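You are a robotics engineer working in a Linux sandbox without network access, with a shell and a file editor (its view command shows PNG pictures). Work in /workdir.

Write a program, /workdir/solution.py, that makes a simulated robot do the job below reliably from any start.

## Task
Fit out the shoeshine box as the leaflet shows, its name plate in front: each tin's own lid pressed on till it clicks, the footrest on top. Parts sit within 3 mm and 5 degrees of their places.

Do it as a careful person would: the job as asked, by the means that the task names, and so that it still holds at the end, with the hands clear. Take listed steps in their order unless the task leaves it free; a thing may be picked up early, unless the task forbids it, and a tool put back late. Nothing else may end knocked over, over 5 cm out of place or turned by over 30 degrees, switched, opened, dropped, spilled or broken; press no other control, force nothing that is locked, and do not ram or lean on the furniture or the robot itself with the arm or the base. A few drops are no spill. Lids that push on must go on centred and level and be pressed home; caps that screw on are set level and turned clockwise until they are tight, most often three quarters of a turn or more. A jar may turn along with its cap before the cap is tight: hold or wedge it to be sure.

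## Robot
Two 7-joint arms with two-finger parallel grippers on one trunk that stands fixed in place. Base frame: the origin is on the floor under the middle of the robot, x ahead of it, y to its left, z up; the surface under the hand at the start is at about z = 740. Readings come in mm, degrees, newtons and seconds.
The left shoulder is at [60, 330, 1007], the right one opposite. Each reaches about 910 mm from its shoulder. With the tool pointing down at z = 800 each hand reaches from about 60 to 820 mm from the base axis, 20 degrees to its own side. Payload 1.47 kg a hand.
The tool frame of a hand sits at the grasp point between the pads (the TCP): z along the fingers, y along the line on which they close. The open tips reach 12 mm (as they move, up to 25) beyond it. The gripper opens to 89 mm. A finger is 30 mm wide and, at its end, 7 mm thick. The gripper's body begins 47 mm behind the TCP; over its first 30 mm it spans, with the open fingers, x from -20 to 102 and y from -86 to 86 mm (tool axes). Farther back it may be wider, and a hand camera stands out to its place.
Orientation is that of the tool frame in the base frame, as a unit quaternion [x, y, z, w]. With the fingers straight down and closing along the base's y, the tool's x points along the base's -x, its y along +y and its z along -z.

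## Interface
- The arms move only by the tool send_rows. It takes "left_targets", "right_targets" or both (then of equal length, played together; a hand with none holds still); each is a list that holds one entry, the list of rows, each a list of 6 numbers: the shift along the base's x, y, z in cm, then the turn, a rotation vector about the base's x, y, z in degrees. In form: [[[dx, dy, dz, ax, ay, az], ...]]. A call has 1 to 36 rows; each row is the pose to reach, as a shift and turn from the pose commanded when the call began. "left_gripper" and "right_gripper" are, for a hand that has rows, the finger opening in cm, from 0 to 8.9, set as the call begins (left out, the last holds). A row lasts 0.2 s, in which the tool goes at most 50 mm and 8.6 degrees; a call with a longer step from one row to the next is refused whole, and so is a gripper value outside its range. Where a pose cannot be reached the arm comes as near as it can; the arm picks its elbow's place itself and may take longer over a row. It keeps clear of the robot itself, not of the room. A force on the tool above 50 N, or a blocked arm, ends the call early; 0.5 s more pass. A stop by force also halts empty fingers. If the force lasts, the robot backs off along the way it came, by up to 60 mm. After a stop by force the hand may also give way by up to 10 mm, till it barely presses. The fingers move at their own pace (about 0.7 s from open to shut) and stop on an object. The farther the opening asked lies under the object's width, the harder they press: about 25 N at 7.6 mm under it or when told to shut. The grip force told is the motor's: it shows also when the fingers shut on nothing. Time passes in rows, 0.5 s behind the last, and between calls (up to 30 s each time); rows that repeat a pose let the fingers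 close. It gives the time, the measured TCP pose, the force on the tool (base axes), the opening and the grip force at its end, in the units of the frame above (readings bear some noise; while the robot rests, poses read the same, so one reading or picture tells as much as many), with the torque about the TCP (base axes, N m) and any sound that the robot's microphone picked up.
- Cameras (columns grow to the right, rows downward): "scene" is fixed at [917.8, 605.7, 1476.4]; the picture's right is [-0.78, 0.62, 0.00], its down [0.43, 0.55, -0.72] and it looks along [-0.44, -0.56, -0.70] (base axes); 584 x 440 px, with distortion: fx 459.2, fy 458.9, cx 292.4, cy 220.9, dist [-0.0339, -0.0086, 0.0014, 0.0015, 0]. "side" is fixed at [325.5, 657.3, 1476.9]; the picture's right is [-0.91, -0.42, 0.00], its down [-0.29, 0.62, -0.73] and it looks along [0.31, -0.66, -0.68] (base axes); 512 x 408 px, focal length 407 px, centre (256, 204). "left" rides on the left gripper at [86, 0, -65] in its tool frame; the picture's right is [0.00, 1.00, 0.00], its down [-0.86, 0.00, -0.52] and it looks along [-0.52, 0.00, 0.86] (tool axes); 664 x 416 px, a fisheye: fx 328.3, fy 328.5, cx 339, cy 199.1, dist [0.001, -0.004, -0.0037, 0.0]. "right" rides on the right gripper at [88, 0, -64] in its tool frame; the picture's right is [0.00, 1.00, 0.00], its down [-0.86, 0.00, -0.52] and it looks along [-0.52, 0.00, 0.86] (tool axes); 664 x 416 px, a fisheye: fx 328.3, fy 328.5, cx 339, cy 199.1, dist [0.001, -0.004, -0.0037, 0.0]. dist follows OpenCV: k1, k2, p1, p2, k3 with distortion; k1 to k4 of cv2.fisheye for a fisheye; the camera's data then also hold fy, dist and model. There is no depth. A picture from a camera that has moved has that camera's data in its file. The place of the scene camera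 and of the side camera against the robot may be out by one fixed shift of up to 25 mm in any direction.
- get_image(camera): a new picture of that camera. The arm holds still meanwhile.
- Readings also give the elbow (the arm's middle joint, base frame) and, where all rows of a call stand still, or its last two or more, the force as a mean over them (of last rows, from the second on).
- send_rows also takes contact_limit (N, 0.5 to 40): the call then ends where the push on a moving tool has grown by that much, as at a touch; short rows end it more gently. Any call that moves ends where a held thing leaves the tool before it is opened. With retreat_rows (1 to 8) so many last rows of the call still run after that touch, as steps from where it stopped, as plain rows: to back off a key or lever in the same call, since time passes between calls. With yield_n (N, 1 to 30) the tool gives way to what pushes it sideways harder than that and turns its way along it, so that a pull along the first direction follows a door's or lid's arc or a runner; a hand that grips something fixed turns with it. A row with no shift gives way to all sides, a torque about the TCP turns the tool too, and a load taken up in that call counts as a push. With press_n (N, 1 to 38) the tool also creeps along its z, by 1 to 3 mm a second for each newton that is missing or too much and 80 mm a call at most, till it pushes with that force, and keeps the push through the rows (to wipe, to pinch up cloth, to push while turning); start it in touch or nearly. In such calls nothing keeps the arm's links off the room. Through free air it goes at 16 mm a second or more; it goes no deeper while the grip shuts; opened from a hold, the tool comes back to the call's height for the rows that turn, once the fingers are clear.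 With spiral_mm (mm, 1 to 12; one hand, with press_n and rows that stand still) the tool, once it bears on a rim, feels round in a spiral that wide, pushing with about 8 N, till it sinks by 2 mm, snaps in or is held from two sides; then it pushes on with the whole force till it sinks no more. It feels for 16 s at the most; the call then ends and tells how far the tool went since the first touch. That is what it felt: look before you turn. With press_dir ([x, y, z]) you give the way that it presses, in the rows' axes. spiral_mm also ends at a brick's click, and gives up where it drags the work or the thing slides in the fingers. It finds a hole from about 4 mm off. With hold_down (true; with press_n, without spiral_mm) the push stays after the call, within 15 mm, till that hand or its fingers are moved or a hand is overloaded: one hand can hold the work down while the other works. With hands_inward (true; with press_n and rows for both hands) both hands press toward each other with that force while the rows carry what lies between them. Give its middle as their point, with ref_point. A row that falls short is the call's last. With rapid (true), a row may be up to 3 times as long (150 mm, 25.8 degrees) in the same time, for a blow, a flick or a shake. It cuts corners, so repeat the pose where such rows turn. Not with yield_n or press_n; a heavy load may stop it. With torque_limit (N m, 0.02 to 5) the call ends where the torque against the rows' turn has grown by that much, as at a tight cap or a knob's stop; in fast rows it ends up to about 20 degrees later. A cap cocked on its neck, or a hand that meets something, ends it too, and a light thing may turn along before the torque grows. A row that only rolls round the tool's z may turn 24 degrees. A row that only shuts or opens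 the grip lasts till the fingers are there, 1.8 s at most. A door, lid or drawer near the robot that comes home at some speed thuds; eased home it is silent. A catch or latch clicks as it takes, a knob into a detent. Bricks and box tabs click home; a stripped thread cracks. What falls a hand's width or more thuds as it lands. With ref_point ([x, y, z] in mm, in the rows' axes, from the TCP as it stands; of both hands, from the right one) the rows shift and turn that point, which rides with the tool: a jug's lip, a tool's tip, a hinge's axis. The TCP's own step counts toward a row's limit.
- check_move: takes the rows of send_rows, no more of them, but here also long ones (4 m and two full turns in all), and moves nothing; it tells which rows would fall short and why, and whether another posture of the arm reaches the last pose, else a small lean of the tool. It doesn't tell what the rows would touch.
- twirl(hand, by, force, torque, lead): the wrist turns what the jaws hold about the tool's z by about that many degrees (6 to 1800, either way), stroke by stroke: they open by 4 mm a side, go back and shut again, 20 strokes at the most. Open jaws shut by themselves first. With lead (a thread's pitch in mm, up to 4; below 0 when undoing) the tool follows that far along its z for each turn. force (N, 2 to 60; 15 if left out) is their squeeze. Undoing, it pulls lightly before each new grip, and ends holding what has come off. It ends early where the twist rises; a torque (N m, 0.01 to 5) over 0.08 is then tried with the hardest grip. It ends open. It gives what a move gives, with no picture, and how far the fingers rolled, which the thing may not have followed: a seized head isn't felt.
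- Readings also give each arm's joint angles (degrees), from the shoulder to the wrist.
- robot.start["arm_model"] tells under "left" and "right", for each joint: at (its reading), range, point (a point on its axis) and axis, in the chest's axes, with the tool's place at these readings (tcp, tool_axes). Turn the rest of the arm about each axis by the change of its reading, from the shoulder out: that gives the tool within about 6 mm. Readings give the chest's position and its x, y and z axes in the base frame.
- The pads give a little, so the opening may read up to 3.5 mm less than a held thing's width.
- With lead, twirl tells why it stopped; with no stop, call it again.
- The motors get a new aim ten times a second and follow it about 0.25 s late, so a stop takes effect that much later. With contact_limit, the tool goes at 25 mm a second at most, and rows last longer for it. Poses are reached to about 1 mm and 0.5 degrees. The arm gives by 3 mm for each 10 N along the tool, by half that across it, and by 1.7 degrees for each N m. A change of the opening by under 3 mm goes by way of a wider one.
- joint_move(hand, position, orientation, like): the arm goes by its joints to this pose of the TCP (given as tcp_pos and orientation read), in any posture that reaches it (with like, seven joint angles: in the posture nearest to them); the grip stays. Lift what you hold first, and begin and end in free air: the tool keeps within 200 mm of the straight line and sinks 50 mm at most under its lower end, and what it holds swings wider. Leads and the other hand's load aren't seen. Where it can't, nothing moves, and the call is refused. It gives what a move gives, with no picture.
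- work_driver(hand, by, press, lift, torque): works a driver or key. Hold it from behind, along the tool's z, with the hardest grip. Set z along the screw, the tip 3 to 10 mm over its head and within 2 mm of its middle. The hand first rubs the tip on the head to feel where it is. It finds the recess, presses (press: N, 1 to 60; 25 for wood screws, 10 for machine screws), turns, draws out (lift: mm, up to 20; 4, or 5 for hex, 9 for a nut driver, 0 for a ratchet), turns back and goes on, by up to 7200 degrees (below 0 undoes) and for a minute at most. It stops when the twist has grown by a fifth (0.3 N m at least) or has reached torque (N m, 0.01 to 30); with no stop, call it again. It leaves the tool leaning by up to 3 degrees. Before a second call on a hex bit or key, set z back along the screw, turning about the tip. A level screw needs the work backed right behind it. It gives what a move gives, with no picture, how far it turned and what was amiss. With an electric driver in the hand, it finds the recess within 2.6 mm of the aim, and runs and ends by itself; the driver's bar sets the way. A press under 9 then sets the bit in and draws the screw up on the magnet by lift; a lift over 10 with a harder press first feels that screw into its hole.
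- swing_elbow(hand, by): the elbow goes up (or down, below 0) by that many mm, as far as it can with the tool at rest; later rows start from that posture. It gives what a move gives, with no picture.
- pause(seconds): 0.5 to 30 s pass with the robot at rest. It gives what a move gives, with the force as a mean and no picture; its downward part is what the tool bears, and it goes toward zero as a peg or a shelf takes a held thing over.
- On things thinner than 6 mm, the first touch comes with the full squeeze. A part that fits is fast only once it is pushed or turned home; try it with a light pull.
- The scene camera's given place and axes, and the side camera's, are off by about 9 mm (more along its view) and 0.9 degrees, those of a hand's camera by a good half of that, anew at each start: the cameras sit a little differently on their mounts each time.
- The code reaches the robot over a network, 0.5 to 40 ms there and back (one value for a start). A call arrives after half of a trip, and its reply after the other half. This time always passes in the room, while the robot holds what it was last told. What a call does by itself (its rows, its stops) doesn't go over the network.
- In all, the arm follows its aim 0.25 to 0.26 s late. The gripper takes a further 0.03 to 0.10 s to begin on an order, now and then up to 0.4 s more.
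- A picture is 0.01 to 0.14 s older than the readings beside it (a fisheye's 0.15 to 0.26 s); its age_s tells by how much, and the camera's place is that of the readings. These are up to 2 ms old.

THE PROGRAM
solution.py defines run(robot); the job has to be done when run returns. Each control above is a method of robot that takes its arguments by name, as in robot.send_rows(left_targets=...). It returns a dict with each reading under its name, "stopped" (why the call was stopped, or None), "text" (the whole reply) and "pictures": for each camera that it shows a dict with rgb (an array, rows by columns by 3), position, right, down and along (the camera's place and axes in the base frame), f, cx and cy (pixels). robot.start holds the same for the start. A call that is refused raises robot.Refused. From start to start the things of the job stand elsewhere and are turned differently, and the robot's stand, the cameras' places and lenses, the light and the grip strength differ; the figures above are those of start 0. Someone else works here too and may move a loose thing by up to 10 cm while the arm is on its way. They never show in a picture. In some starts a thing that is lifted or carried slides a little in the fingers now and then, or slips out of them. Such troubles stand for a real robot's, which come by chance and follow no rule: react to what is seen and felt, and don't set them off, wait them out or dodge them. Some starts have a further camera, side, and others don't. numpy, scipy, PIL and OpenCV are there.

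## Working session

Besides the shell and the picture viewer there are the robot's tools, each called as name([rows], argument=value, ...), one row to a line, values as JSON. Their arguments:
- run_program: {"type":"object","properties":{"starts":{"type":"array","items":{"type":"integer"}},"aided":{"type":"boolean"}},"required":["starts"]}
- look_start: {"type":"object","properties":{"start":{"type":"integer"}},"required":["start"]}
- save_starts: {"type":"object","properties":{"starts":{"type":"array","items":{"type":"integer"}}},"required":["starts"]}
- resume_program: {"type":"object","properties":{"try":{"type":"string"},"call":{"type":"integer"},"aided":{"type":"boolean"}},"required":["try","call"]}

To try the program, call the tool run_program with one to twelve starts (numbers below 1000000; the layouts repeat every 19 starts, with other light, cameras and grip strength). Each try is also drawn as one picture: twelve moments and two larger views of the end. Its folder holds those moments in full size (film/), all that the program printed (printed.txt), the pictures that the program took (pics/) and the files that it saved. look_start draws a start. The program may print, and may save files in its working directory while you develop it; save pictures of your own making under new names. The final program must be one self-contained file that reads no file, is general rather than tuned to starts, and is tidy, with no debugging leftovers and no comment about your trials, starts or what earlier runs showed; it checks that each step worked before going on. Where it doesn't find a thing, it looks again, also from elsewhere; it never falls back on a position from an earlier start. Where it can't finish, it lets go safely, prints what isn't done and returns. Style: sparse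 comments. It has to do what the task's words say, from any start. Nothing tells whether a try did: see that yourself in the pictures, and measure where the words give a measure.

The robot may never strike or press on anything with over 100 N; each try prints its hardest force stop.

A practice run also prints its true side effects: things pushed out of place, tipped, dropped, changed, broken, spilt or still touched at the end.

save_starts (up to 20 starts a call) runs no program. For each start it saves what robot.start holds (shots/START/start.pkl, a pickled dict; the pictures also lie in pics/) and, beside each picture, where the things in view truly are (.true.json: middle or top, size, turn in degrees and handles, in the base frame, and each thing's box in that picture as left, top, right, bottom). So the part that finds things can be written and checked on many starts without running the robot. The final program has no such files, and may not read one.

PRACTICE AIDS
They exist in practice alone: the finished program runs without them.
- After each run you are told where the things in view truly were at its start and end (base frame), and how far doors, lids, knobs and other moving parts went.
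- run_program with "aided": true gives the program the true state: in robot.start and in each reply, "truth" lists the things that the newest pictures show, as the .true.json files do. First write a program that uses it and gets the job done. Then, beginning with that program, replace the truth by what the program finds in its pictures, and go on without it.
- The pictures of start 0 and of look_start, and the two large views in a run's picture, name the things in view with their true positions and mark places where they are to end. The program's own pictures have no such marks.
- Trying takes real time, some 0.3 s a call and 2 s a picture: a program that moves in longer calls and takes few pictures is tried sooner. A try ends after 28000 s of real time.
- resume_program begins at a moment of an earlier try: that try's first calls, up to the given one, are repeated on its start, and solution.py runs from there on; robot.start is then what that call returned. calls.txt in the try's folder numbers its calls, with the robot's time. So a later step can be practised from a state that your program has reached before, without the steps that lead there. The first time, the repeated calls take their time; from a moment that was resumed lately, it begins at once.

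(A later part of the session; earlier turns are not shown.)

```bash
cd /workdir && cat src/d_arm.py src/e_plan.py
```

```text
# ---------------------------------------------------------------- an arm

DOWN = np.diag([-1.0, 1, -1])
CAMERA, CLEAR_SIGHT = np.array([86, 0, -65]), np.array([-0.36, 0, 0.93])


def facing(azimuth, pitch=0.0):
    """Fingers down with the camera towards an azimuth, leaning that way by the pitch."""
    return rot(0, 0, azimuth + 180) @ rot(0, pitch, 0) @ DOWN


class Arm:
    def __init__(self, robot, side, latest):
        self.robot, self.side, self.latest = robot, side, latest
        self.sign = 1 if side == 'left' else -1
        self.shoulder = np.add(latest['chest position'], latest['arm_model'][side]['point'][0])
        self.rest = pose((380, 450 * self.sign, 1020), facing(0))
        self.mount = np.zeros(6)
        self.held = self.grasp = None
        self.shunned, self.clicked = [], False

    @property
    def tool(self):
        return pose(self.latest[f'{self.side}_tcp_pos'],
                    Rotation.from_quat(self.latest[f'{self.side}_orientation']).as_matrix())

    @property
    def width(self):
        return float(self.latest[f'{self.side}_gripper_width'])

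    @property
    def twisted(self):
        return abs(self.latest[f'{self.side}_joint angles'][2]) > 60

    def wrist(self, tools):
        """Estimates of the reach to spare, the wrist's bend and its roll."""
        z = tools[..., :3, 2]
        flange = tools[..., :3, 3] - 246.8 * z - self.shoulder
        along = np.sum(flange * z, -1)
        span = np.hypot(np.linalg.norm(flange - z * along[..., None], axis=-1) - 76, along)
        droop = np.arccos(np.clip((span ** 2 + 351 ** 2 - 298 ** 2) / (702 * span), -1, 1)) + 0.22
        pitch = np.maximum(np.arcsin(unit(flange)[..., 2]) - droop, -0.9)[..., None]
        forearm = unit(flange * (1, 1, 0)) * np.cos(pitch) + Z * np.sin(pitch)
        x, y = (np.sum(forearm * tools[..., :3, k], -1) for k in (0, 1))
        return 648.9 - span, angle(forearm, z), np.degrees(np.arctan2(-y, x))

    def strain(self, tools, rise=0):
        """A cost for how awkward the poses are; inf where the arm can't take them."""
        slack, bend, roll = self.wrist(tools)
        slack = np.minimum(slack, self.wrist(raised(tools, rise))[0])
        tilt = angle(tools[..., :3, 2], -Z)
        flange = tools[..., :3, 3] - 246.8 * tools[..., :3, 2]
        across = -self.sign * flange[..., 1]
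        cost = ((tilt / 50) ** 2 + (roll / 140) ** 4 + (np.maximum(22 - slack, 0) / 13) ** 2
                + (np.maximum(40 - bend, 0) / 15) ** 2 + np.maximum(across + 100, 0) / 250)
        able = ((slack > 5) & (slack < 420) & (abs(roll) < 150) & (bend > 14) & (tilt < 100)
                & (across < 220) & (flange[..., 0] > 200))
        for T in self.shunned:
            able &= (np.linalg.norm((tools - T)[..., :3, 3], axis=-1) > 12) | (abs(tools - T)[..., :3, :3].max((-1, -2)) > 0.2)
        return np.where(able, cost, np.inf)

    def drawn_in(self, tools, spare=10):
        """The poses, shifted towards the shoulder as far as is needed to reach them."""
        for _ in range(3):
            lack = np.maximum(spare - self.wrist(tools)[0], 0)[..., None]
            tools = pose(lack * unit((self.shoulder - backed(tools, 246.8)[..., :3, 3]) * (1, 1, 0))) @ tools
        return tools

    def line(self, a, b, step=45, turn=8):
        """Poses after a up to b, rolling the way that keeps the wrist off its stop."""
        swing = unit(np.cross(a[:3, 2], b[:3, 2])) * angle(a[:3, 2], b[:3, 2])
        first, swung, last = self.wrist(np.array([a, pose(b[:3, 3], rot(swing) @ a[:3, :3]), b]))[2]
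        twist = last - first - wrap(swung - first)
        n = int(max(np.linalg.norm((b - a)[:3, 3]) / step, np.hypot(np.linalg.norm(swing), twist) / turn)) + 1
        t = np.arange(1, n + 1)[:, None] / n
        return list(pose(a[:3, 3] + t * (b - a)[:3, 3], rot(t * swing) @ a[:3, :3] @ rot(t * twist * Z)))

    def skin(self):
        """Points over the hand and what it holds, which may swing a little, in the tool's frame."""
        points = [HAND_SKIN, finger_skin(self.width)[::2]]
        if self.held:
            shape = self.held.shape
            outline = np.r_[shape.corners, shape.edges[::5, :3]]
            points += [apply(spin(0, swing, 0) @ inv(self.grasp.T), outline) for swing in (-5, 5)]
        return np.concatenate(points)

    def route(self, start, end, relief):
        """Poses that go up from the start, over all that is in the way, and down to the end."""
        across = np.array([start] + self.line(start, end, 35))
        for _ in range(2):
            height = across[:, 2, 3] + relief.lift(across, self.skin(), 16, 18)
            height = np.minimum(np.maximum.accumulate(height), np.maximum.accumulate(height[::-1])[::-1])
            k = np.arange(len(height))
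            across[:, 2, 3] = (height - 15 * abs(k - k[:, None])).max(1)
            across = self.drawn_in(across, 4)
        return [across[0], *across, across[-1], across[-1], *self.line(across[-1], end, 20)]

    def rows(self, poses):
        start, rows, last = self.tool, [], np.zeros(3)
        for T in poses:
            turn = turn_of(T @ inv(start))
            last = min((turn + 360 * k * unit(turn) for k in (0, -1, 1)), key=lambda v: np.linalg.norm(v - last))
            rows.append([*map(float, (T - start)[:3, 3] / 10), *map(float, last)])
        return {f'{self.side}_targets': [rows]}

    def can_follow(self, way):
        poses = [self.tool]
        for T in way:
            poses += self.line(poses[-1], T, 300, 45)
        return 'short' not in self.robot.check_move(**self.rows(poses[1:37]))['text']

    def note(self, reply):
        self.latest.update(reply)
        self.clicked |= 'snap' in reply['text'] or 'click' in reply['text']
        if self.held:
            self.held.T = self.tool @ inv(self.grasp.T)
        return reply

    def send(self, poses, **options):
        """One call along the poses; tells whether it got to their end."""
        reply = self.note(self.robot.send_rows(**self.rows(poses), **options))
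        if self.held and ('left the tool' in (reply['stopped'] or '') or self.width < 0.5 * self.grasp.width):
            part, self.held = self.held, None
            self.grip(self.width + 10)
            raise Dropped(part)
        return not reply['stopped'] and 'out of reach' not in reply['text']

    def go(self, way, step=45, **options):
        poses = [self.tool]
        for T in way:
            poses += self.line(poses[-1], T, step)
        for k in range(1, len(poses), 20):
            if not self.send(poses[k:k + 20], **options):
                return False
        return True

    def travel(self, end, relief, **options):
        if not self.go(self.route(self.tool, end, relief) + [end], 30 if self.held else 45, **options):
            self.shunned.append(end)
            raise Trouble(f'the {self.side} arm was held up on its way')

    def feel(self, end, force=4, step=5):
        """Moves gently towards a pose; tells whether it got there without touching anything."""
        return self.go([end], step, contact_limit=force)

    def reach(self, end, tolerance, points=np.zeros((1, 3))):
        """Feels its way to a pose and corrects it till the points of the tool's frame are where they should be."""
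        for _ in range(5):
            if not self.feel(end, 5):
                return False
            if np.linalg.norm(placed(self.tool - end, points) * (1, 1, 0.6), axis=1).max() < tolerance:
                break
        return True

    def foot(self):
        """The lowest corners of the held part, in the tool's frame."""
        corners = self.held.shape.corners * (self.held.kind not in ROUND)
        return apply(inv(self.grasp.T), corners[corners[:, 2] == 0])

    def set_down(self, tool):
        """Lowers the held part till it stands, and again if that is not quite on the spot; tells whether it is down."""
        for attempt in range(4):
            if attempt:
                self.go([raised(self.tool, 2), raised(tool, rest + 2)], 2)
            self.feel(raised(tool, -8), 3, 1.5)
            rest = (self.tool - tool)[2, 3]
            if np.linalg.norm(placed(self.tool - tool, self.foot())[:, :2].mean(0)) < 0.8:
                break
        return rest < 12

    def insert(self, tool, entry):
        """Lowers the held part into its slots; where it catches, tries the likeliest spot not tried yet."""
        spots = np.moveaxis(np.mgrid[-8:8.1:0.25, -8:8.1:0.25], 0, -1)
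        closing = unit(tool[:2, 1])
        odds = np.exp(-0.5 * (spots @ closing / 0.9) ** 2) / (1 + (spots @ (closing[::-1] * (1, -1)) / 1.5) ** 2)
        aim, level = tool, entry
        for _ in range(32):
            if self.feel(raised(aim, level - 6), 3, 1.2):
                for _ in range(2):
                    self.feel(raised(aim, -8), 8, 3)
            rest, misses = (self.tool - tool)[2, 3], placed(self.tool - tool, self.foot())[:, :2]
            if rest < 7.5:
                return rest > -5
            if rest < level - 6:
                odds = np.exp(-0.5 * np.sum((spots - misses.mean(0)) ** 2, -1))
            odds *= 1 - 0.8 * (abs(spots[..., None, :] - misses).max((-1, -2)) < 0.9)
            level = min(level, rest)
            aim = pose((*spots.reshape(-1, 2)[gaussian_filter(odds, 2).argmax()], 0)) @ tool
            self.go([raised(self.tool, 2.5), raised(aim, rest + 2.5)], 3)
        return False

    def push(self, tool, forces):
        """Presses down at a pose, each time harder, till something clicks; tells whether it did."""
        self.clicked = False
        for force in forces:
            if not self.clicked:
                self.feel(raised(tool, -10), force, 3)
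        return self.clicked

    def opening(self, width):
        return {f'{self.side}_gripper': float(np.clip(width, 0, 89)) / 10}

    def grip(self, width):
        self.send([self.tool], **self.opening(width))

    def let_go(self, gap, back=45):
        self.held = None
        self.grip(self.width + 2 * gap)
        self.go([self.drawn_in(backed(self.tool, back), 3)], 12)

    def home(self):
        self.note(self.robot.joint_move(
            hand=self.side, position=self.rest[:3, 3].tolist(), like=[-20, -25, 0, 130, 0, 75, -20],
            orientation=Rotation.from_matrix(self.rest[:3, :3]).as_quat().tolist()))

    def photo(self):
        picture = self.robot.get_image(camera=self.side)['pictures'][self.side]
        return View(picture, self.mount, self.tool, self.width)

# ---------------------------------------------------------------- choosing grasps

def crowding(tools, widths, relief):
    """A cost for how near the hands come to things (inf where they touch), and how far each finger may open."""
    cost, gaps = np.full(len(tools), np.inf), np.zeros(len(tools))
    free = relief.lift(tools, HAND_SKIN, 16, 4) == 0
    for width in np.unique(widths[free]):
        k = np.flatnonzero(free & (widths == width))
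        k = k[relief.lift(tools[k], finger_skin(width), 0, 0.7) == 0]
        for gap, margin, price in ((7, 4, 0), (3, 3, 0.5), (2.5, 2, 1.5), (2, 1, 2.5), (2, 0, 4)):
            fits = relief.lift(tools[k], finger_skin(width + 2 * gap), margin, 0.7) == 0
            cost[k[fits]], gaps[k[fits]], k = price, gap, k[~fits]
    return cost, gaps


class Stances:
    """For each arm and grasp, the easiest way to have the hand at a part that lies at T."""

    def __init__(self, arms, part, T, grasps, relief, rise=20, leans=(0,)):
        # A divider in its rails follows a hand that leans a little, which lengthens the reach.
        slants = np.array([nudged(np.eye(4), np.r_[0, 0, 0, lean * Y], Z * 30) for lean in leans])
        turns = (slants[:, None] @ twins(part.kind)).reshape(-1, 4, 4)
        tools = T @ turns[:, None] @ np.array([g.T for g in grasps])
        cost = np.array([arm.strain(tools, rise) for arm in arms])
        cost += np.repeat(np.abs(leans) / 6, len(turns) // len(leans))[:, None]
        able, gaps = np.isfinite(cost).any(0), np.zeros(tools.shape[:2])
        widths = np.broadcast_to([g.width for g in grasps], able.shape)
        crowd, gaps[able] = crowding(tools[able], widths[able], relief)
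        cost[:, able] += crowd
        best = cost.argmin(1)
        self.T, self.cost, self.turn, self.gap = T, cost.min(1), turns[best], gaps[best, np.arange(len(grasps))]


def free_places(part, lie, relief, count):
    """Poses on level, empty ground where the part could be set aside."""
    chance = np.random.default_rng(2)
    spots = np.c_[chance.uniform(340, 700, 3000), chance.normal(0, 170, 3000), np.zeros(3000)]
    poses = pose(spots, rot(np.outer(chance.integers(12, size=3000) * 30, Z)) @ lie) @ pose(-part.shape.centre)
    points = placed(poses, np.r_[part.shape.corners, part.shape.edges[::5, :3]])
    high, low = relief.under(points, 24).max(1), relief.under(points, -10).min(1)
    poses[:, 2, 3] += high - points[..., 2].min(1)
    return poses[(high - low < 0.5) & (high < BOARD_Z + 0.5) & (abs(spots[:, 1]) < 380)][:count]


def rough_pinches(part, seed, count=2000):
    """Random pinches from above that would hold a part as it lies: the tool's poses, the widths and costs."""
    chance = np.random.default_rng(seed)
    points = apply(part.T, chance.permutation(np.r_[part.shape.edges[:, :3], part.shape.faces[::4, :3]])[:900])
    y = chance.choice(np.concatenate((part.T @ twins(part.kind))[:, :3, :3].swapaxes(1, 2)), 3 * count)
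    y = unit(y + np.outer(chance.normal(size=len(y)) * chance.random(len(y)) * 0.35, Z))
    y = y[abs(y[:, 2]) < 0.6][:count]
    z = (rot(y * chance.normal(0, 25, (len(y), 1))) @ unit(y * y[:, 2:] - Z)[..., None])[..., 0]
    R = np.stack([np.cross(y, z), y, z], -1)
    tips = chance.choice(points, len(y)) + chance.uniform(-2, 2, y.shape) + 15 * R[..., 0] * np.clip(3 * R[:, 2:, 0], -1, 1)
    along, across, deep = np.moveaxis((points - tips[:, None]) @ R, -1, 0)
    on_pads = (abs(along) < 13) & (deep < -2) & (deep > -28)
    ends, spots, counts = [], [], []
    for side in (-1, 1):
        ends.append(np.where(abs(along) < 15, side * across, -99).max(1))
        touch = on_pads & (side * across > ends[-1][:, None] - 0.5)
        counts.append(touch.sum(1))
        spots.append(np.stack([np.sum(v * touch, 1) / np.maximum(counts[-1], 1) for v in (along, deep)], 1))
    widths, skew = np.ceil(np.sum(ends, 0)), np.linalg.norm(spots[0] - spots[1], axis=1)
    good = ((np.min(counts, 0) > 1) & (widths > 5) & (widths < 72) & (skew < 0.4 * widths)
            & ~((abs(along) < 45) & (deep < -60)).any(1))
    widths, tips = np.clip(widths, 0, 89), tips + y * (ends[1] - ends[0])[:, None] / 2
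    lever = np.linalg.norm((tips + R[..., 0] * spots[0][:, :1] - part.centre)[:, :2], axis=1)
    cost = lever / 20 + 12 / (1 + np.min(counts, 0))
    return pose(tips - z * tip_of(widths)[:, None], R)[good], widths[good], cost[good]


def way_out(part, relief):
    """The straight, level shift that brings a part furthest clear of all round it."""
    shifts = np.moveaxis(np.mgrid[-70:71:2, -70:71:2, :1], 0, -1)[:, :, 0]
    free = relief.lift(pose(shifts) @ part.T, part.shape.edges[::3, :3], -2, -1.5) == 0
    free[34:37, 34:37] = True
    steps = np.rint(35 + np.linspace(0, 0.5, 36)[:, None, None, None] * shifts).astype(int)
    room = np.minimum(2 * distance_transform_edt(free), 22) * free[steps[..., 0], steps[..., 1]].all(0)
    far = np.linalg.norm((part.centre + shifts - Meeting.POINT)[..., :2], axis=-1)
    return shifts.reshape(-1, 3)[np.argmax(room - 0.04 * far - 0.03 * np.linalg.norm(shifts, axis=-1))]


class Meeting:
    """Where one arm can pass a part, held by one grasp, to the other arm's grasp."""
    POINT = np.array([480, 0, 950])

    def __init__(self, giver, taker, part, held, taken):
        self.cost = np.inf
        hand = Shape([block(*spans, 'unknown') for spans in HAND] + finger_bodies(held.width)
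                     + finger_bodies(held.width + 14), 0)
        skin = np.r_[HAND_SKIN, finger_skin(taken.width), finger_skin(taken.width + 14)]
        azimuth, tilt, roll = np.mgrid[-45:46:15, 30:91:15, 0:360:15].reshape(3, -1)
        R = rot(np.outer(azimuth - 90 * giver.sign, Z)) @ rot(np.outer(-tilt, Y)) @ DOWN @ rot(np.outer(roll, Z))
        poses = pose(self.POINT, R @ held.T[:3, :3].T) @ pose(-part.shape.centre)
        strain = giver.strain(poses @ held.T)
        for turn in twins(part.kind)[::6 if part.kind in ROUND else 1]:
            tools = poses @ turn @ taken.T
            cost = np.where(tools[:, 1, 2] * giver.sign > 0.35, strain + taker.strain(tools), np.inf)
            if cost.min() < self.cost and hand.material_at(apply(inv(held.T) @ turn @ taken.T, skin), 6).max() < 0:
                self.cost, self.T, self.turn = cost.min(), poses[cost.argmin()], turn


class Plan:
    """The next move of the cheapest way to bring a part to its goal (to any free place, if that is None).

    Without a holder it is a pick; with one it is the goal, a free place, or a meeting with the other arm.
    """
    SET_ASIDE, HAND_OVER = 5, 6

    def __init__(self, arms, part, goal, relief, stands, holder=None):
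        grasps = GRASPS[part.name] + ([Grasp(holder.grasp.T, holder.grasp.width, np.inf)] if holder else [])
        self.arms, self.part, self.grasps = arms, part, grasps
        self.own = np.array([g.cost for g in grasps])
        self.to_go, self.moves = np.full((2, len(grasps)), np.inf), {}
        if holder:
            first = np.full_like(self.to_go, np.inf)
            first[arms.index(holder), -1] = 0
        else:
            upright = part.kind == 'divider' and part.T[2, 2] > 0.95
            self.start = Stances(arms, part, part.T, grasps, relief, 20, (0, -5, 5, -9, 9) if upright else (0,))
            first = self.start.cost + self.own
        if goal is not None:
            self.offer(Stances(arms, part, goal, grasps, relief, 50), 0)
        if np.isfinite(first).any() and (first + self.to_go).min() > (first.min() + self.SET_ASIDE + 1):
            self.add_detours(relief, [*stands, *free_places(part, LIES[part.kind][0], relief, 30)], goal is None, first)
        a, k = np.unravel_index((first + self.to_go).argmin(), first.shape)
        self.cost, self.index = (first + self.to_go)[a, k], (a, k)
        self.arm, self.grasp, self.move = arms[a], grasps[k], self.moves.get((a, k))

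    def offer(self, stances, rest):
        for index in zip(*np.nonzero(stances.cost + rest < self.to_go)):
            self.to_go[index], self.moves[index] = stances.cost[index] + rest, stances

    def add_detours(self, relief, places, anywhere, first):
        arms, part, grasps = self.arms, self.part, self.grasps
        places = [Stances(arms, part, T, grasps, relief) for T in places]
        meetings = {}
        for attempt in range(4):
            for place in places:
                self.offer(place, 0 if anywhere else (place.cost + self.own + self.to_go).min() + self.SET_ASIDE)
            if attempt == 1 and (first + self.to_go).min() > 16:
                square = [k for k, g in enumerate(grasps) if abs(g.T[:3, 2]).max() > 0.999 or g.cost == np.inf]
                meetings = {(a, k, j): Meeting(arms[a], arms[1 - a], part, grasps[k], grasps[j])
                            for a, k, j in itertools.product((0, 1), square, square) if grasps[j].cost < np.inf}
            for (a, k, j), meeting in meetings.items():
                cost = 0.3 * meeting.cost + self.own[j] + self.to_go[1 - a, j] + self.HAND_OVER
                if cost < self.to_go[a, k]:
                    self.to_go[a, k], self.moves[a, k], meeting.grasp = cost, meeting, grasps[j]

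    def pose_at(self, stances):
        """The tool's pose and the fingers' gap for the chosen arm and grasp."""
        return stances.T @ stances.turn[self.index] @ self.grasp.T, stances.gap[self.index]

    def next_pose(self):
        """Where the hand goes with the part."""
        return self.move.T @ self.grasp.T if isinstance(self.move, Meeting) else self.pose_at(self.move)[0]
```

```bash
cd /workdir && sed -n 1,270p src/f_job.py
```

```text
# ---------------------------------------------------------------- the job

# Views for the left hand, mirrored for the right: spot from the box's middle, distance, azimuth, pitch.
FIRST_LOOK = [(-20, 90, 390, 0, 10), (-20, 40, 370, -50, 10)]
SURVEY = [(-10, 60, 340, 0, 10), (90, 90, 300, 0, 25), (20, 50, 290, 60, 0), (20, 130, 310, -70, 0),
          (-225, 110, 300, 0, 0), (-215, 410, 300, 0, 0), (10, 310, 300, 70, 0), (30, 470, 300, 0, 0),
          (170, 390, 300, 0, 25)]
SECOND_SURVEY = [(-140, 0, 280, -60, 0), (0, 20, 280, 30, 15), (130, 200, 280, -40, 25), (-60, 240, 280, -40, 0),
                 (-290, 250, 280, 50, 0), (-130, 500, 280, -50, 0), (120, 500, 280, 30, 25)]
# The room that is left free round the spot where a part went missing.
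UNSURE = Shape([block(both(130), both(130), (0, 110), 'unknown')], 0)


def offset(part, goal):
    """How far a part's foot and middle are from their places, and by how much it is turned."""
    height = part.shape.corners[:, 2].max()
    shift = np.linalg.norm(placed(part.T - goal, np.outer((0, height / 2), Z)), axis=1).max()
    turn = angle(part.T[:3, 2], goal[:3, 2])
    if part.kind not in ROUND:
        turn = max(turn, 90 - abs(90 - angle(part.T[:3, 0], goal[:3, 0])))
    return shift, turn


class Job:
    def __init__(self, robot):
        latest = dict(robot.start)
        self.arms = [Arm(robot, side, latest) for side in ('left', 'right')]
        self.bench = Thing('bench', BENCH, pose((640, 0, BOARD_Z)))
        self.box = Thing('box', BOX)
        self.seats = {Thing(name, SHAPES[name]): seat for step in STEPS for name, seat in step}
        self.fitted, self.aside, self.last_seen = set(), [], {}
        self.moves, self.puts, self.presses = Counter(), Counter(), Counter()
        self.reviewed, self.shaken = set(), False

    def things(self, *but):
        """All that is known to stand on the table."""
        but += tuple(arm.held for arm in self.arms)
        return [t for t in (self.bench, self.box, *self.seats) if t.T is not None and t not in but]

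    def relief(self, *but):
        return Relief(self.things(*but) + [Thing('unsure', UNSURE, pose((*spot[:2], BOARD_Z)))
                                           for part, spot in self.last_seen.items() if part.T is None])

    def tin_of(self, lid):
        return next(t for t in self.seats if t.name == lid.name.replace('lid', 'tin'))

    def goal(self, part):
        if part.kind == 'lid':
            return pose(self.tin_of(part).T[:3, 3] + Z * LID_SEAT, self.box.T[:3, :3])
        return self.box.T @ self.seats[part]

    def rails(self, name):
        return [self.bench.T @ pose((*spot, 0)) for spot in RAILS if 'divider' in name]

    def other(self, arm):
        return self.arms[arm is self.arms[0]]

    def park(self, arm):
        if np.linalg.norm((arm.tool - arm.rest)[:3, 3]) > 15:
            arm.travel(arm.rest, self.relief())
            arm.home()

    def use(self, arm):
        self.park(self.other(arm))
        if arm.twisted and not arm.held:
            self.park(arm)
        return arm

    def nearest_arm(self, point):
        return self.use(min(self.arms, key=lambda arm: np.linalg.norm(point - arm.shoulder)
                            + 0.15 * np.linalg.norm(point - arm.tool[:3, 3])))

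    # ------------------------------------------------------------ looking

    def look(self, arm, point, distance, azimuth, pitch=0):
        R, relief = facing(azimuth, pitch), self.relief()
        tool = arm.drawn_in(pose(point - R @ (CAMERA + distance * CLEAR_SIGHT), R), 15)
        tool[0, 3] = max(tool[0, 3], 290)
        arm.travel(arm.drawn_in(raised(tool, relief.lift(tool, arm.skin(), 16, 25)), 12), relief)
        return arm.photo()

    def look_round(self, arm, point, distance):
        """Two views of a point from different sides."""
        azimuth = heading(point - arm.shoulder)
        first = -65 * np.sign(arm.wrist(arm.tool)[2] or 1)
        return [self.look(arm, point, distance, azimuth + side) for side in (first, -first)]

    def survey(self, spots):
        views = []
        for arm in self.arms:
            self.use(arm)
            for dx, dy, distance, azimuth, pitch in spots:
                point = self.bench.T[:3, 3] + (dx, dy * arm.sign, 0)
                views.append(self.look(arm, point, distance, azimuth * arm.sign, pitch))
        return views

    def on_table(self, points):
        dx, dy, _ = (points - self.bench.T[:3, 3]).T
        return (abs(dy) < 585) & (dx > -440) & (dx < 330)

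    def seek(self, views):
        """Searches the views for the missing parts; tells whether all are found."""
        missing = [t for t in self.seats if t.T is None]
        return len(identify(missing, views, self.things(), self.on_table, self.rails)) == len(missing)

    def take_stock(self):
        """Finds the box and all parts, and calibrates the hand cameras on the way."""
        for arm in self.arms:
            arm.home()
        views = self.survey(FIRST_LOOK)
        for spots in (SURVEY, SECOND_SURVEY):
            for arm in self.arms:
                arm.mount[:] = 0
            for view in views:
                view.place()
            self.box.T = find_box(views, [self.bench])
            self.bench.T = pose(self.box.T[:3, 3])
            views += self.survey(spots)
            if calibrate(self.box, views) > 0.45:
                break
        else:
            raise Hopeless('the box is not found')
        self.bench.T = pose(self.box.T[:3, 3])
        if not self.seek(views):
            self.seek(views + self.survey(SECOND_SURVEY))
        for name in ('short divider', 'post'):
            pair = [t for t in self.seats if t.name == name]
            if all(t.T is not None for t in pair) and pair[0].centre[1] > pair[1].centre[1]:
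                pair[0].T, pair[1].T = pair[1].T, pair[0].T

    def lose(self, part):
        self.last_seen[part], part.T = part.centre, None
        self.fitted.discard(part)

    def find_again(self, part):
        views = []
        if part in self.last_seen:
            point = np.r_[self.last_seen[part][:2], BOARD_Z]
            arm = self.nearest_arm(point)
            views = self.look_round(arm, point, 290) + [self.look(arm, point + X * 60, 290, 0, 20)]
            self.seek(views)
        for spots in (SURVEY, SECOND_SURVEY):
            if part.T is None:
                views += self.survey(spots)
                self.seek(views)
        if part.T is None:
            raise Hopeless(f'the {part.name} is nowhere to be seen')
        for thing in self.things(self.bench, self.box, part, *self.fitted):
            if np.linalg.norm(thing.centre - part.centre) < 200 and not self.still_there(thing, views):
                self.lose(thing)

    def still_there(self, part, views):
        """Whether the views agree with where a part is thought to be, or don't show that place."""
        trial, others = Thing(part.name, part.shape, part.T), self.things(part)
        for view in views:
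            view.set_backdrop(others)
        return (rate(part.shape, part.T[None], views)[2][0] < 0.3
                or belief(trial, views, fit(trial, views, others, (2, 1.5, 1), RESTING / 10)) > 0.6)

    def confirm(self, part, views):
        """Measures a part in fresh views; tells whether it is where it was thought to be."""
        others, start = self.things(part), part.T
        for view in views:
            view.set_backdrop(others)
        if belief(part, views, measure_closely(part, views, others)) > 0.8:
            tell_ends(part, views, others)
            return True
        part.T = start
        return False

    def box_in(self, views):
        """The box as the views show it, and how well they bear that out; several views also trim the camera."""
        trial = Thing('box', BOX, self.box.T)
        others = self.things(self.box) + [arm.held for arm in self.arms if arm.held]
        support = fit(trial, views, others, (3, 2, 1.5, 1), RESTING)
        if support > 0.45 and len(views) > 1:
            support = fit(trial, views, others, (2.5, 1.5, 1), RESTING, mounts=[views[0].mount], play=MOUNT_TRIM)
        return trial, support

    def follow_box(self, arm, views):
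        """Measures the box, which is loose, and moves all that is in it along."""
        inside = [t for t in self.things(self.bench, self.box)
                  if (abs(apply(inv(self.box.T), t.centre))[:2] < (85, 155)).all()]

        def shift(T):
            for thing in inside:
                thing.T = T @ inv(self.box.T) @ thing.T
            self.box.T = T

        box, support = self.box_in(views)
        if support < 0.4:
            views = self.look_round(arm, self.box.T[:3, 3], 350)
            shift(find_box(views, self.things(self.box, *inside)))
            box, support = self.box_in(views)
            if support < 0.3:
                raise Hopeless('the box is not found')
        shift(box.T)

    def check_seat(self, part, views, limit):
        """Measures a part that should be in its place; tells whether it sits there well."""
        goal, others = self.goal(part), self.things(part)
        level, free = (Thing(part.name, part.shape, goal) for _ in range(2))
        support = fit(level, views, others, (4, 3, 2, 1.5, 1), RESTING)
        if support < max(0.55 if part.kind == 'divider' else 0.3, 0.75 * fit(free, views, others, (4, 3, 2, 1.5, 1))):
            return False
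        shift, turn = offset(level, goal)
        part.T = level.T
        return shift < limit and (turn < 4 or part.kind == 'post')

    def check_hold(self, arm, views):
        """Corrects the grasp if the part has slid between the pads."""
        part = arm.held
        if part.kind in ('tin', 'lid') or len(views) > 1:
            trial = Thing(part.name, part.shape, part.T)
            support = fit_in_hand(trial, arm.tool, views)
            slide = (trial.centre - part.centre) * (1, 1, 0.5)
            if support > 0.4 and (np.linalg.norm(slide) > 2 or offset(trial, part.T)[1] > 4):
                part.T, arm.grasp = trial.T, Grasp(inv(trial.T) @ arm.tool, arm.grasp.width)

    def review(self):
        """Looks over the whole box and takes up again what no longer sits well."""
        arm = self.nearest_arm(self.box.centre)
        views = sum((self.look_round(arm, apply(self.box.T, (0, y, 30)), 240) for y in both(65)), [])
        self.follow_box(arm, views)
        self.fitted = {part for part in self.fitted if self.check_seat(part, views, 2.5)}
        self.shaken = False

    # ------------------------------------------------------------ taking hold

    def plan(self, part, goal, relief, holder=None):
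        stands = [T for T in self.rails(part.name)
                  if not any(overlap(Thing(part.name, part.shape, T), t) for t in self.things(part, self.bench))]
        return Plan(self.arms, part, goal, relief, stands, holder)

    def plan_pick(self, part, goal):
        """A plan whose first moves the robot agrees it can make, or None."""
        relief = self.relief(part)
        for _ in range(10):
            plan = self.plan(part, goal, relief)
            if plan.cost == np.inf:
                break
            arm, tool = self.use(plan.arm), plan.pose_at(plan.start)[0]
            way = [arm.drawn_in(backed(tool, 45), 4), tool, raised(tool, 15)]
            then = plan.next_pose()
            if not arm.can_follow(way):
                arm.shunned.append(tool)
            elif not arm.can_follow(way + [arm.drawn_in(raised(then, 50), 4), then]):
                arm.shunned.append(then)
            else:
                return plan
        return None

    def easiest(self, tools, cost):
        """The arm that is best placed for one of the poses, and which; None if none can be reached."""
        for _ in range(10):
            total = np.array([arm.strain(tools, 20) + cost for arm in self.arms])
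            if not np.isfinite(total).any():
                break
            a, k = np.unravel_index(total.argmin(), total.shape)
            arm = self.use(self.arms[a])
            if arm.can_follow([arm.drawn_in(backed(tools[k], 45), 4), tools[k]]):
                return arm, k
            arm.shunned.append(tools[k])
        return None, None

    def set_neighbour_aside(self, part, goal):
        """Chooses a neighbour that has to go, because it keeps the fingers from a part."""
        near = KDTree(apply(part.T, part.shape.edges[:, :3]))
        gaps = {t: near.query(apply(t.T, t.shape.edges[:, :3]))[0].min()
```

```bash
cd /workdir && sed -n 271,530p src/f_job.py; cat src/z_debug.py
```

```text
                for t in self.things(part, self.bench, self.box, *self.fitted, *self.aside)}
        loose = [t for t in sorted(gaps, key=gaps.get)[:3] if gaps[t] < 100]
        for group in [(t,) for t in loose] + list(itertools.combinations(loose, 2)):
            if self.plan(part, goal, self.relief(part, *group)).cost < np.inf:
                self.aside.insert(0, group[0])
                return True
        return False

    def lift_clear(self, part):
        """Takes a part that lies awkwardly by any pinch, and lays it on open ground."""
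        tools, widths, cost = map(np.concatenate, zip(*(rough_pinches(part, seed) for seed in range(20))))
        crowd, gaps = crowding(tools, widths, self.relief(part))
        arm, k = self.easiest(tools, cost + crowd)
        if arm:
            self.take(arm, part, tools[k], Grasp(inv(part.T) @ tools[k], widths[k]), gaps[k])
            self.lay_down(arm)
        return bool(arm)

    def drag_clear(self, part):
        """Draws a part by its top away from what keeps the fingers off it."""
        relief = self.relief(part)
        shift = way_out(part, relief)
        point = part.centre + unit(shift) * min(0.3 * np.ptp(apply(part.T, part.shape.corners) @ unit(shift)) - 15, 40) * (part.shape.radius > 50)
        point[2] = Relief([part]).under(point, 4)
        tools = np.array([pose(point, rot(0, 0, yaw)) @ grasp.T for yaw in range(0, 180, 15)
                          for grasp in pinches(0, X, Z, [np.zeros(3)], (0, 15, 30))])
        crowd = sum(crowding(raised(pose(s) @ tools, 1), np.zeros(len(tools)), relief)[0] for s in (0 * shift, shift))
        arm, k = self.easiest(tools, crowd)
        if not arm or np.linalg.norm(shift) < 3:
            return False
        arm.travel(arm.drawn_in(raised(tools[k], 25), 4), self.relief(), **arm.opening(0))
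        arm.feel(raised(tools[k], -4), 3)
        arm.go([pose(shift) @ arm.tool], 4, press_n=4, press_dir=[0, 0, -1])
        arm.go([arm.drawn_in(raised(arm.tool, 40), 4)], 12)
        part.T = pose(shift) @ part.T
        return True

    def close_on(self, arm, part, tool, grasp):
        """Goes in from before the tool's pose and grips the part."""
        if not arm.reach(tool, 1.2) and np.linalg.norm((arm.tool - tool)[:3, 3]) > 2.5:
            arm.shunned.append(tool)
            arm.go([arm.drawn_in(backed(tool, 45), 4)], 12)
            raise Trouble(f'the fingers met something beside the {part.name}')
        opening = arm.width
        arm.grip(0)
        if not -4 < arm.width - grasp.width < 3:
            arm.grip(opening)
            arm.go([arm.drawn_in(backed(tool, 45), 4)], 12)
            raise Trouble(f'the fingers missed the {part.name}')
        miss = (inv(tool) @ arm.tool)[:3, 3] * (1, 0, 1)
        arm.held, arm.grasp = part, Grasp(grasp.T @ pose(miss), grasp.width)
        part.T = arm.tool @ inv(arm.grasp.T)

    def take(self, arm, part, tool, grasp, gap):
        arm.travel(arm.drawn_in(backed(tool, 45), 4), self.relief(), **arm.opening(grasp.width + 2 * gap))
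        if fit(Thing(part.name, part.shape, part.T), [arm.photo()], self.things(part), (2, 1.5, 1), RESTING / 20) < 0.2:
            self.lose(part)
            raise Trouble(f'the {part.name} is no longer where it was')
        self.close_on(arm, part, tool, grasp)
        rise = self.relief().lift(part.T, part.shape.edges[:, :3], 3, 4)
        arm.feel(arm.drawn_in(raised(arm.tool, np.clip(rise, 10, 50)), 2), 15, 8)

    def pick(self, part):
        goal = None if part in self.aside else self.goal(part)
        plan = self.plan_pick(part, goal)
        if plan:
            tool, gap = plan.pose_at(plan.start)
            self.take(plan.arm, part, tool, plan.grasp, gap)
        elif not (self.set_neighbour_aside(part, goal) or self.lift_clear(part) or self.drag_clear(part)):
            raise Hopeless(f'there is no way to take hold of the {part.name}')

    def hand_over(self, giver, meeting):
        part, taker, relief = giver.held, self.other(giver), self.relief()
        grasp = meeting.turn @ meeting.grasp.T
        lift = max(relief.lift(meeting.T @ giver.grasp.T, giver.skin(), 16, 25),
                   relief.lift(meeting.T @ grasp, HAND_SKIN, 16, 25))
        giver.travel(raised(meeting.T, lift) @ giver.grasp.T, relief)
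        taker.travel(backed(part.T @ grasp, 90), relief, **taker.opening(meeting.grasp.width + 14))
        self.check_hold(giver, [giver.photo(), taker.photo()])
        tool = part.T @ grasp
        taker.go([backed(tool, 40)], 15)
        try:
            self.close_on(taker, part, tool, meeting.grasp)
        except Trouble:
            taker.go([backed(tool, 120)], 20)
            self.park(taker)
            raise
        giver.let_go(7, 110)
        self.park(giver)

    # ------------------------------------------------------------ putting down

    def carry(self, arm):
        """Takes the held part to its place, to a free spot, or to the other hand."""
        part = arm.held
        goal = None if part in self.aside else self.goal(part)
        for _ in range(12):
            plan = self.plan(part, goal, self.relief(), arm)
            if plan.cost == np.inf:
                break
            if not arm.can_follow([arm.drawn_in(raised(plan.next_pose(), 50), 4), plan.next_pose()]):
                arm.shunned.append(plan.next_pose())
            elif isinstance(plan.move, Meeting):
                return self.hand_over(arm, plan.move)
            else:
                return self.put(arm, plan, plan.move.T is goal)
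        self.lay_down(arm)

    def lay_down(self, arm):
        """Lays the held part on open ground just as it hangs."""
        part, relief = arm.held, self.relief()
        tools = free_places(part, part.T[:3, :3], relief, 300) @ arm.grasp.T
        cost = arm.strain(tools, 50) + relief.lift(raised(tools, 15), arm.skin(), 16, 0)
        if not np.isfinite(cost).any():
            raise Hopeless(f'there is no way to put the {part.name} down')
        arm.travel(raised(tools[cost.argmin()], 30), relief)
        arm.feel(raised(arm.tool, -45), 3, 3)
        self.aside = [t for t in self.aside if t is not part]
        arm.let_go(7)
        self.lose(part)

    def put(self, arm, plan, final):
        part, turn, relief = arm.held, plan.move.turn[plan.index], self.relief()
        tool = plan.next_pose()
        arm.travel(arm.drawn_in(raised(tool, relief.lift(tool, arm.skin(), 8, 12)), 4), relief)
        view = arm.photo()
        self.check_hold(arm, [view])
        if final:
            box, support = self.box_in([view])
            if support < 0.3 or offset(box, self.box.T)[0] > 4:
                before = self.box.T
                self.follow_box(arm, self.look_round(arm, self.box.centre, 300))
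                if offset(self.box, before)[0] > 4:
                    raise Trouble('the box has moved')
                arm.travel(arm.drawn_in(raised(tool, relief.lift(tool, arm.skin(), 8, 12)), 4), relief)
        tool = plan.move.T @ turn @ arm.grasp.T
        entry = ENTRY.get(part.kind, 0) if final else 12 * (part.kind == 'divider' and plan.move.T[2, 2] > 0.9)
        self.puts[part] += final
        arm.reach(raised(tool, entry + 7), 0.6, arm.foot())
        if final and part.kind == 'lid':
            if arm.push(tool, (6, 12, 16)):
                part = self.join(part, arm)
                arm.set_down(self.goal(part) @ turn @ arm.grasp.T)
        elif not (arm.insert(tool, entry) if entry else arm.set_down(tool)) and final:
            arm.feel(arm.drawn_in(raised(tool, entry + 25), 4), 15, 8)
            self.aside.insert(0, part)
            self.shaken = True
            raise Trouble(f'the {part.name} does not go into its place')
        part.T = raised(part.T, (tool - arm.tool)[2, 3])
        self.aside = [t for t in self.aside if t is not part]
        arm.let_go(min(plan.move.gap[plan.index], 4))

    def join(self, lid, holder=None):
        """From its click on, a lid is one with its tin."""
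        tin = self.tin_of(lid)
        closed = Thing(f'closed {tin.name}', SHAPES[f'closed {tin.name}'], lid.T @ pose(-Z * LID_SEAT))
        self.seats = {closed if t is tin else t: seat for t, seat in self.seats.items() if t is not lid}
        self.fitted.discard(tin)
        if holder:
            holder.held, holder.grasp = closed, Grasp(raised(holder.grasp.T, LID_SEAT), holder.grasp.width)
        return closed

    def press(self, part):
        """Presses a lid or a divider with the shut fingers; tells whether it has gone home."""
        goal, (_, half, top) = self.goal(part), part.shape.corners.max(0)
        self.presses[part] += 1
        home = []
        for y in (0,) if part.kind == 'lid' else both(0.65 * half):
            touches = [grasp.T for grasp in pinches(0, X, Z, [(0, y, top)], (0, 30))]
            tools = np.concatenate(goal @ (np.eye(4)[None] if y else twins(part.kind))[:, None] @ touches)
            arm, k = self.easiest(tools, crowding(raised(tools, 4), np.zeros(len(tools)), self.relief(part))[0])
            if not arm:
                return False
            tool = tools[k]
            arm.travel(arm.drawn_in(raised(tool, 30), 4), self.relief(), **arm.opening(0))
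            clicked = arm.push(tool, (12, 22) if part.kind == 'lid' else (8, 8))
            home.append(clicked if part.kind == 'lid' else abs(arm.tool - tool)[2, 3] < 2)
            arm.go([arm.drawn_in(raised(tool, 40), 4)], 12)
        return all(home)

    # ------------------------------------------------------------ the steps

    def attend(self, part):
        """Looks closely at a part, and then accepts it, presses it home or picks it up."""
        arm = self.nearest_arm(part.centre)
        views = self.look_round(arm, part.centre, 150 + 0.8 * part.shape.radius)
        near = part not in self.aside and offset(part, self.goal(part))[0] < 12
        if near:
            self.follow_box(arm, views)
        if near and part.kind != 'lid':
            seated = self.check_seat(part, views, 2.4 if part.kind in ENTRY else min(1.5 + 0.3 * self.puts[part], 2.4))
            if part.kind == 'divider':
                seated = ((self.fitted or notches_shown(part, views, self.things(part)) > -0.05)
                          and (seated or self.presses[part] < 3 and self.press(part)))
            if seated:
                return self.fitted.add(part)
        if not self.confirm(part, views):
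            return self.lose(part)
        if near and part.kind == 'lid' and self.presses[part] < self.puts[part]:
            if offset(part, self.goal(part))[1] < 8 and np.linalg.norm((part.T - self.goal(part))[:2, 3]) < 3:
                return self.press(part) and self.join(part)
        if near and part.kind == 'lid':
            self.aside.append(part)
            self.shaken = True
        self.pick(part)

    def advance(self):
        """Makes the next move; tells whether there was one left to make."""
        holder = next((arm for arm in self.arms if arm.held), None)
        lost = [part for part in self.seats if part.T is None]
        waiting = self.aside + [part for part in self.seats if part not in self.fitted]
        part = holder.held if holder else next(iter(lost + waiting), None)
        stage = part.kind if part else 'end'
        self.moves[part] += 1
        if self.moves[part] > 30:
            raise Hopeless(f'the {part.name} will not go into its place' if part else 'the parts do not stay in place')
        try:
            if holder:
                self.carry(holder)
            elif lost:
                self.find_again(part)
            elif not self.aside and (self.shaken or stage in {'post', 'end'} - self.reviewed):
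                self.review()
                self.reviewed.add(stage)
            elif part:
                self.attend(part)
            else:
                return False
        except Dropped as trouble:
            print(trouble)
            self.lose(trouble.part)
            self.shaken = True
        except Trouble as trouble:
            print(trouble)
        return True

    def do(self):
        self.take_stock()
        while self.advance():
            pass

    def finish(self):
        for arm in self.arms:
            if arm.held:
                arm.feel(raised(arm.tool, TABLE_Z - arm.tool[2, 3]))
                arm.let_go(6)
            self.park(arm)


def run(robot):
    job = Job(robot)
    for stage in (job.do, job.finish):
        try:
            stage()
        except (Trouble, Hopeless, robot.Refused) as trouble:
            print(f'Stopped: {trouble}')
    undone = [part.name for part in job.seats if part not in job.fitted]
    print(f"Not done: {', '.join(undone)}" if undone else 'The box is fitted out.')


# ======== practice-only logging
import pickle, time, traceback
np.set_printoptions(precision=1, suppress=True, linewidth=220)
LOG = open('log.txt', 'w'); META = []; TRUTH = []; STATE = {'calls': 0}; T0 = time.time()
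def log(*a):
    print(*a, file=LOG, flush=True)
def kind_of(n):
    for k, v in (('lid', None), ('tin', None), ('post', 'post'), ('brush', 'brush'), ('bottle', 'bottle'), ('dauber', 'dauber'), ('box', 'box')):
        if k in n and (k != 'tin' or n.endswith('tin')): return v or n.split()[1] + ' ' + k
    return n
def err(t, T=None):
    T = t.T if T is None else T
    if T is None: return 'lost'
    c = apply(T, t.shape.centre if 'closed' not in t.name else Z * 18); L = [u for u in TRUTH if kind_of(u['name']) == (t.name if 'closed' not in t.name else t.name[7:-3] + 'lid') and u['centre'][1] > -790]
    if not L: return f'at {c}'
    u = min(L, key=lambda u: np.linalg.norm(c - u['centre']))
    s = f"err {c - u['centre']} tilt {angle(T[:3, 2], Z):.1f}/{u['tilt']}"
    if t.kind not in ROUND and u['tilt'] < 10: s += ' yaw %.1f' % (wrap(2 * (heading(T[:3, 0]) - u['yaw'] - 90 * (t.kind != 'post'))) / 2)
    return s
def extra(r):
    return [l[:200] for l in r['text'].split('\n') if l.strip() and not any(k in l for k in ('clock', 'tcp_pos', 'orientation', 'ft_force', '_moment', 'gripper_width', 'grip_force', 'joint angles', '_elbow', 'chest', 'joints allow', 'mean force', 'as much as was asked'))]
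class Spy:
    def __init__(s, robot): s.r = robot; s.start = robot.start; s.Refused = robot.Refused; TRUTH[:] = robot.start.get('truth') or []
    def __getattr__(s, name):
        def call(**kw):
            STATE['calls'] += 1; r = getattr(s.r, name)(**kw)
            if 'snap' in r['text']: log('   snap in', name, STATE['calls'])
            if name == 'get_image':
                if r.get('truth') is not None:
                    names = {u['name'] for u in r['truth']}
                    TRUTH[:] = r['truth'] + [u for u in TRUTH if u['name'] not in names]
            elif name == 'check_move':
                if 'short' in r['text'] or STATE.setdefault('cm', 0) < 1: log('   check_move', repr(r['text'][:500])); STATE['cm'] = 1
            elif [l for l in extra(r) if 'heard: snap' not in l]:
                h = kw.get('hand') or ('left' if 'left_targets' in kw else 'right')
                log('   !', STATE['calls'], h, np.array(r[h + '_tcp_pos']), 'J', np.round(r[h + '_joint angles']), extra(r))
            return r
        return call
def trace(cls, name, after, before=None):
    old = getattr(cls, name) if cls else globals()[name]
    def new(*a, **k):
        b = before(*a, **k) if before else None
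        r = old(*a, **k); after(r, b, *a, **k); return r
    setattr(cls, name, new) if cls else globals().__setitem__(name, new)
def _photo(v, b, arm):
    job = STATE['job']
    META.append(dict(side=arm.side, tool=arm.tool, width=arm.width, mount=arm.mount, call=STATE['calls'], truth=list(TRUTH), held=arm.held and arm.held.name,
                     things=[(t.name, t.T) for t in (job.bench, job.box, *job.seats)], cam={k: x for k, x in v.picture.items() if k != 'rgb'}))
trace(Arm, 'photo', _photo)
trace(Job, '__init__', lambda r, b, job, robot: STATE.update(job=job))
trace(None, 'calibrate', lambda r, b, box, views: log('calibrate %.2f' % r, box.T[:3, 3], err(box), [a.mount for a in STATE['job'].arms]))
trace(None, 'identify', lambda r, b, missing, *a: [log('  found' if t in r else '  MISSING', t.name, *(('%.2f' % t.score, t.centre.round(), err(t)) if t in r else ())) for t in missing])
trace(None, 'belief', lambda r, b, t, v, sup: STATE.update(belief='belief %.2f support %.2f' % (r, sup)))
trace(None, 'fit', lambda r, b, t, *a, **k: STATE.update(fits=STATE.get('fits', [])[-3:] + [(r, t, t.T)]))
trace(Job, 'attend', lambda *a, **k: None, lambda job, part: log(f'== {part.name}{" ASIDE" * (part in job.aside)} pic {len(META)} call {STATE["calls"]} t {time.time() - T0:.0f}'))
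trace(Job, 'review', lambda r, b, job: log(' reviewed; struck', [t.name for t in b - job.fitted]), lambda job: (log('== review pic', len(META), 'call', STATE['calls']), set(job.fitted))[1])
trace(Job, 'confirm', lambda r, b, job, part, views: log(' confirm', r, STATE['belief'], err(part)))
trace(Job, 'still_there', lambda r, b, job, part, views: log('  still_there', part.name, r, STATE['belief'], err(part)), lambda *a: STATE.update(belief='unseen'))
trace(Job, 'box_in', lambda r, b, job, views: log('  box %d views %.2f' % (len(views), r[1]), 'moved', (r[0].T - job.box.T)[:2, 3], err(r[0])))
trace(Job, 'check_seat', lambda r, b, job, part, views, lim: log(' seat', part.name, r, 'support %.2f %.2f' % tuple(f[0] for f in STATE['fits'][-2:]), 'off', np.array(offset(part, job.goal(part))), err(part)))
def _hold(r, b, job, arm, views):
    f = STATE['fits'][-1]
    log('  hold', 'prior', err(arm.held, b), *(('| fit %.2f' % f[0], err(arm.held, f[2]), 'taken' if arm.held.T is not b else '') if f[1].name == arm.held.name else ()), 'pic', len(META) - 1)
trace(Job, 'check_hold', _hold, lambda job, arm, views: (STATE.update(fits=[(0, job.box, None)]), arm.held.T)[1])
def _plan(plan, b, job, part, goal):
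    if not plan: return log(' NO PLAN')
    a, gap = plan.pose_at(plan.start); n = plan.next_pose()
    log(' plan', plan.arm.side, 'cost %.1f' % plan.cost, 'w', plan.grasp.width, 'gap', gap, 'at', plan.grasp.T[:3, 3], 'tilt %.0f>%.0f' % (angle(a[:3, 2], -Z), angle(n[:3, 2], -Z)), 'az %.0f' % heading(n[:3, 0]), 'wrist', np.round(plan.arm.wrist(a)), np.round(plan.arm.wrist(n)), 'goal' if plan.move.T is goal else type(plan.move).__name__)
trace(Job, 'plan_pick', _plan)
def J(arm): return np.round(arm.latest[arm.side + '_joint angles'])
trace(Job, 'close_on', lambda r, b, job, arm, part, tool, g: log('  gripped %.1f' % arm.width, 'hover support %.2f' % b, 'call', STATE['calls']), lambda *a: STATE['fits'][-1][0])
trace(Arm, 'insert', lambda r, b, arm, tool, entry: log('  inserted', r, (arm.tool - tool)[:3, 3], 'calls', STATE['calls'] - b, 'from call', b), lambda *a: STATE['calls'])
trace(Arm, 'set_down', lambda r, b, arm, tool: log('  set_down', r, (arm.tool - tool)[:3, 3], 'calls', STATE['calls'] - b), lambda *a: STATE['calls'])
trace(Arm, 'push', lambda r, b, arm, tool, f: log('  pushed', r, (arm.tool - tool)[:3, 3], 'calls', STATE['calls'] - b), lambda *a: STATE['calls'])
trace(Job, 'press', lambda r, b, job, part: log('  PRESS', part.name, r))
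trace(Job, 'lose', lambda r, b, job, part: log(' LOST', part.name, 'last fit %.2f' % STATE['fits'][-1][0], 'pic', len(META) - 1, 'call', STATE['calls']))
trace(Job, 'easiest', lambda r, b, job, tools, cost: log('  easiest', r[0] and (r[0].side, 'cost %.1f' % cost[r[1]], 'tilt %.0f' % angle(tools[r[1], :3, 2], -Z), tools[r[1], :3, 3]), 'of', np.isfinite(cost).sum()))
trace(Job, 'lift_clear', lambda r, b, job, part: log('  LIFTCLEAR', part.name, r))
trace(Job, 'drag_clear', lambda r, b, job, part: log('  DRAG', part.name, r, (part.T - b)[:3, 3]), lambda job, part: part.T)
trace(Job, 'hand_over', lambda r, b, job, *a: log('  handed over'))
_init = Trouble.__init__
Trouble.__init__ = lambda s, *a: (log(' TROUBLE', *a, 'call', STATE['calls'], 'pic', len(META) - 1), _init(s, *a))[1]
_run = run
def run(robot):
    try:
        _run(Spy(robot))
    except Exception:
        log(traceback.format_exc()); print(traceback.format_exc()[-1500:])
    finally:
        log('end t %.0f cpu %.0f calls %d pics %d' % (time.time() - T0, time.process_time(), STATE['calls'], len(META))); pickle.dump(META, open('meta.pkl', 'wb'))
```

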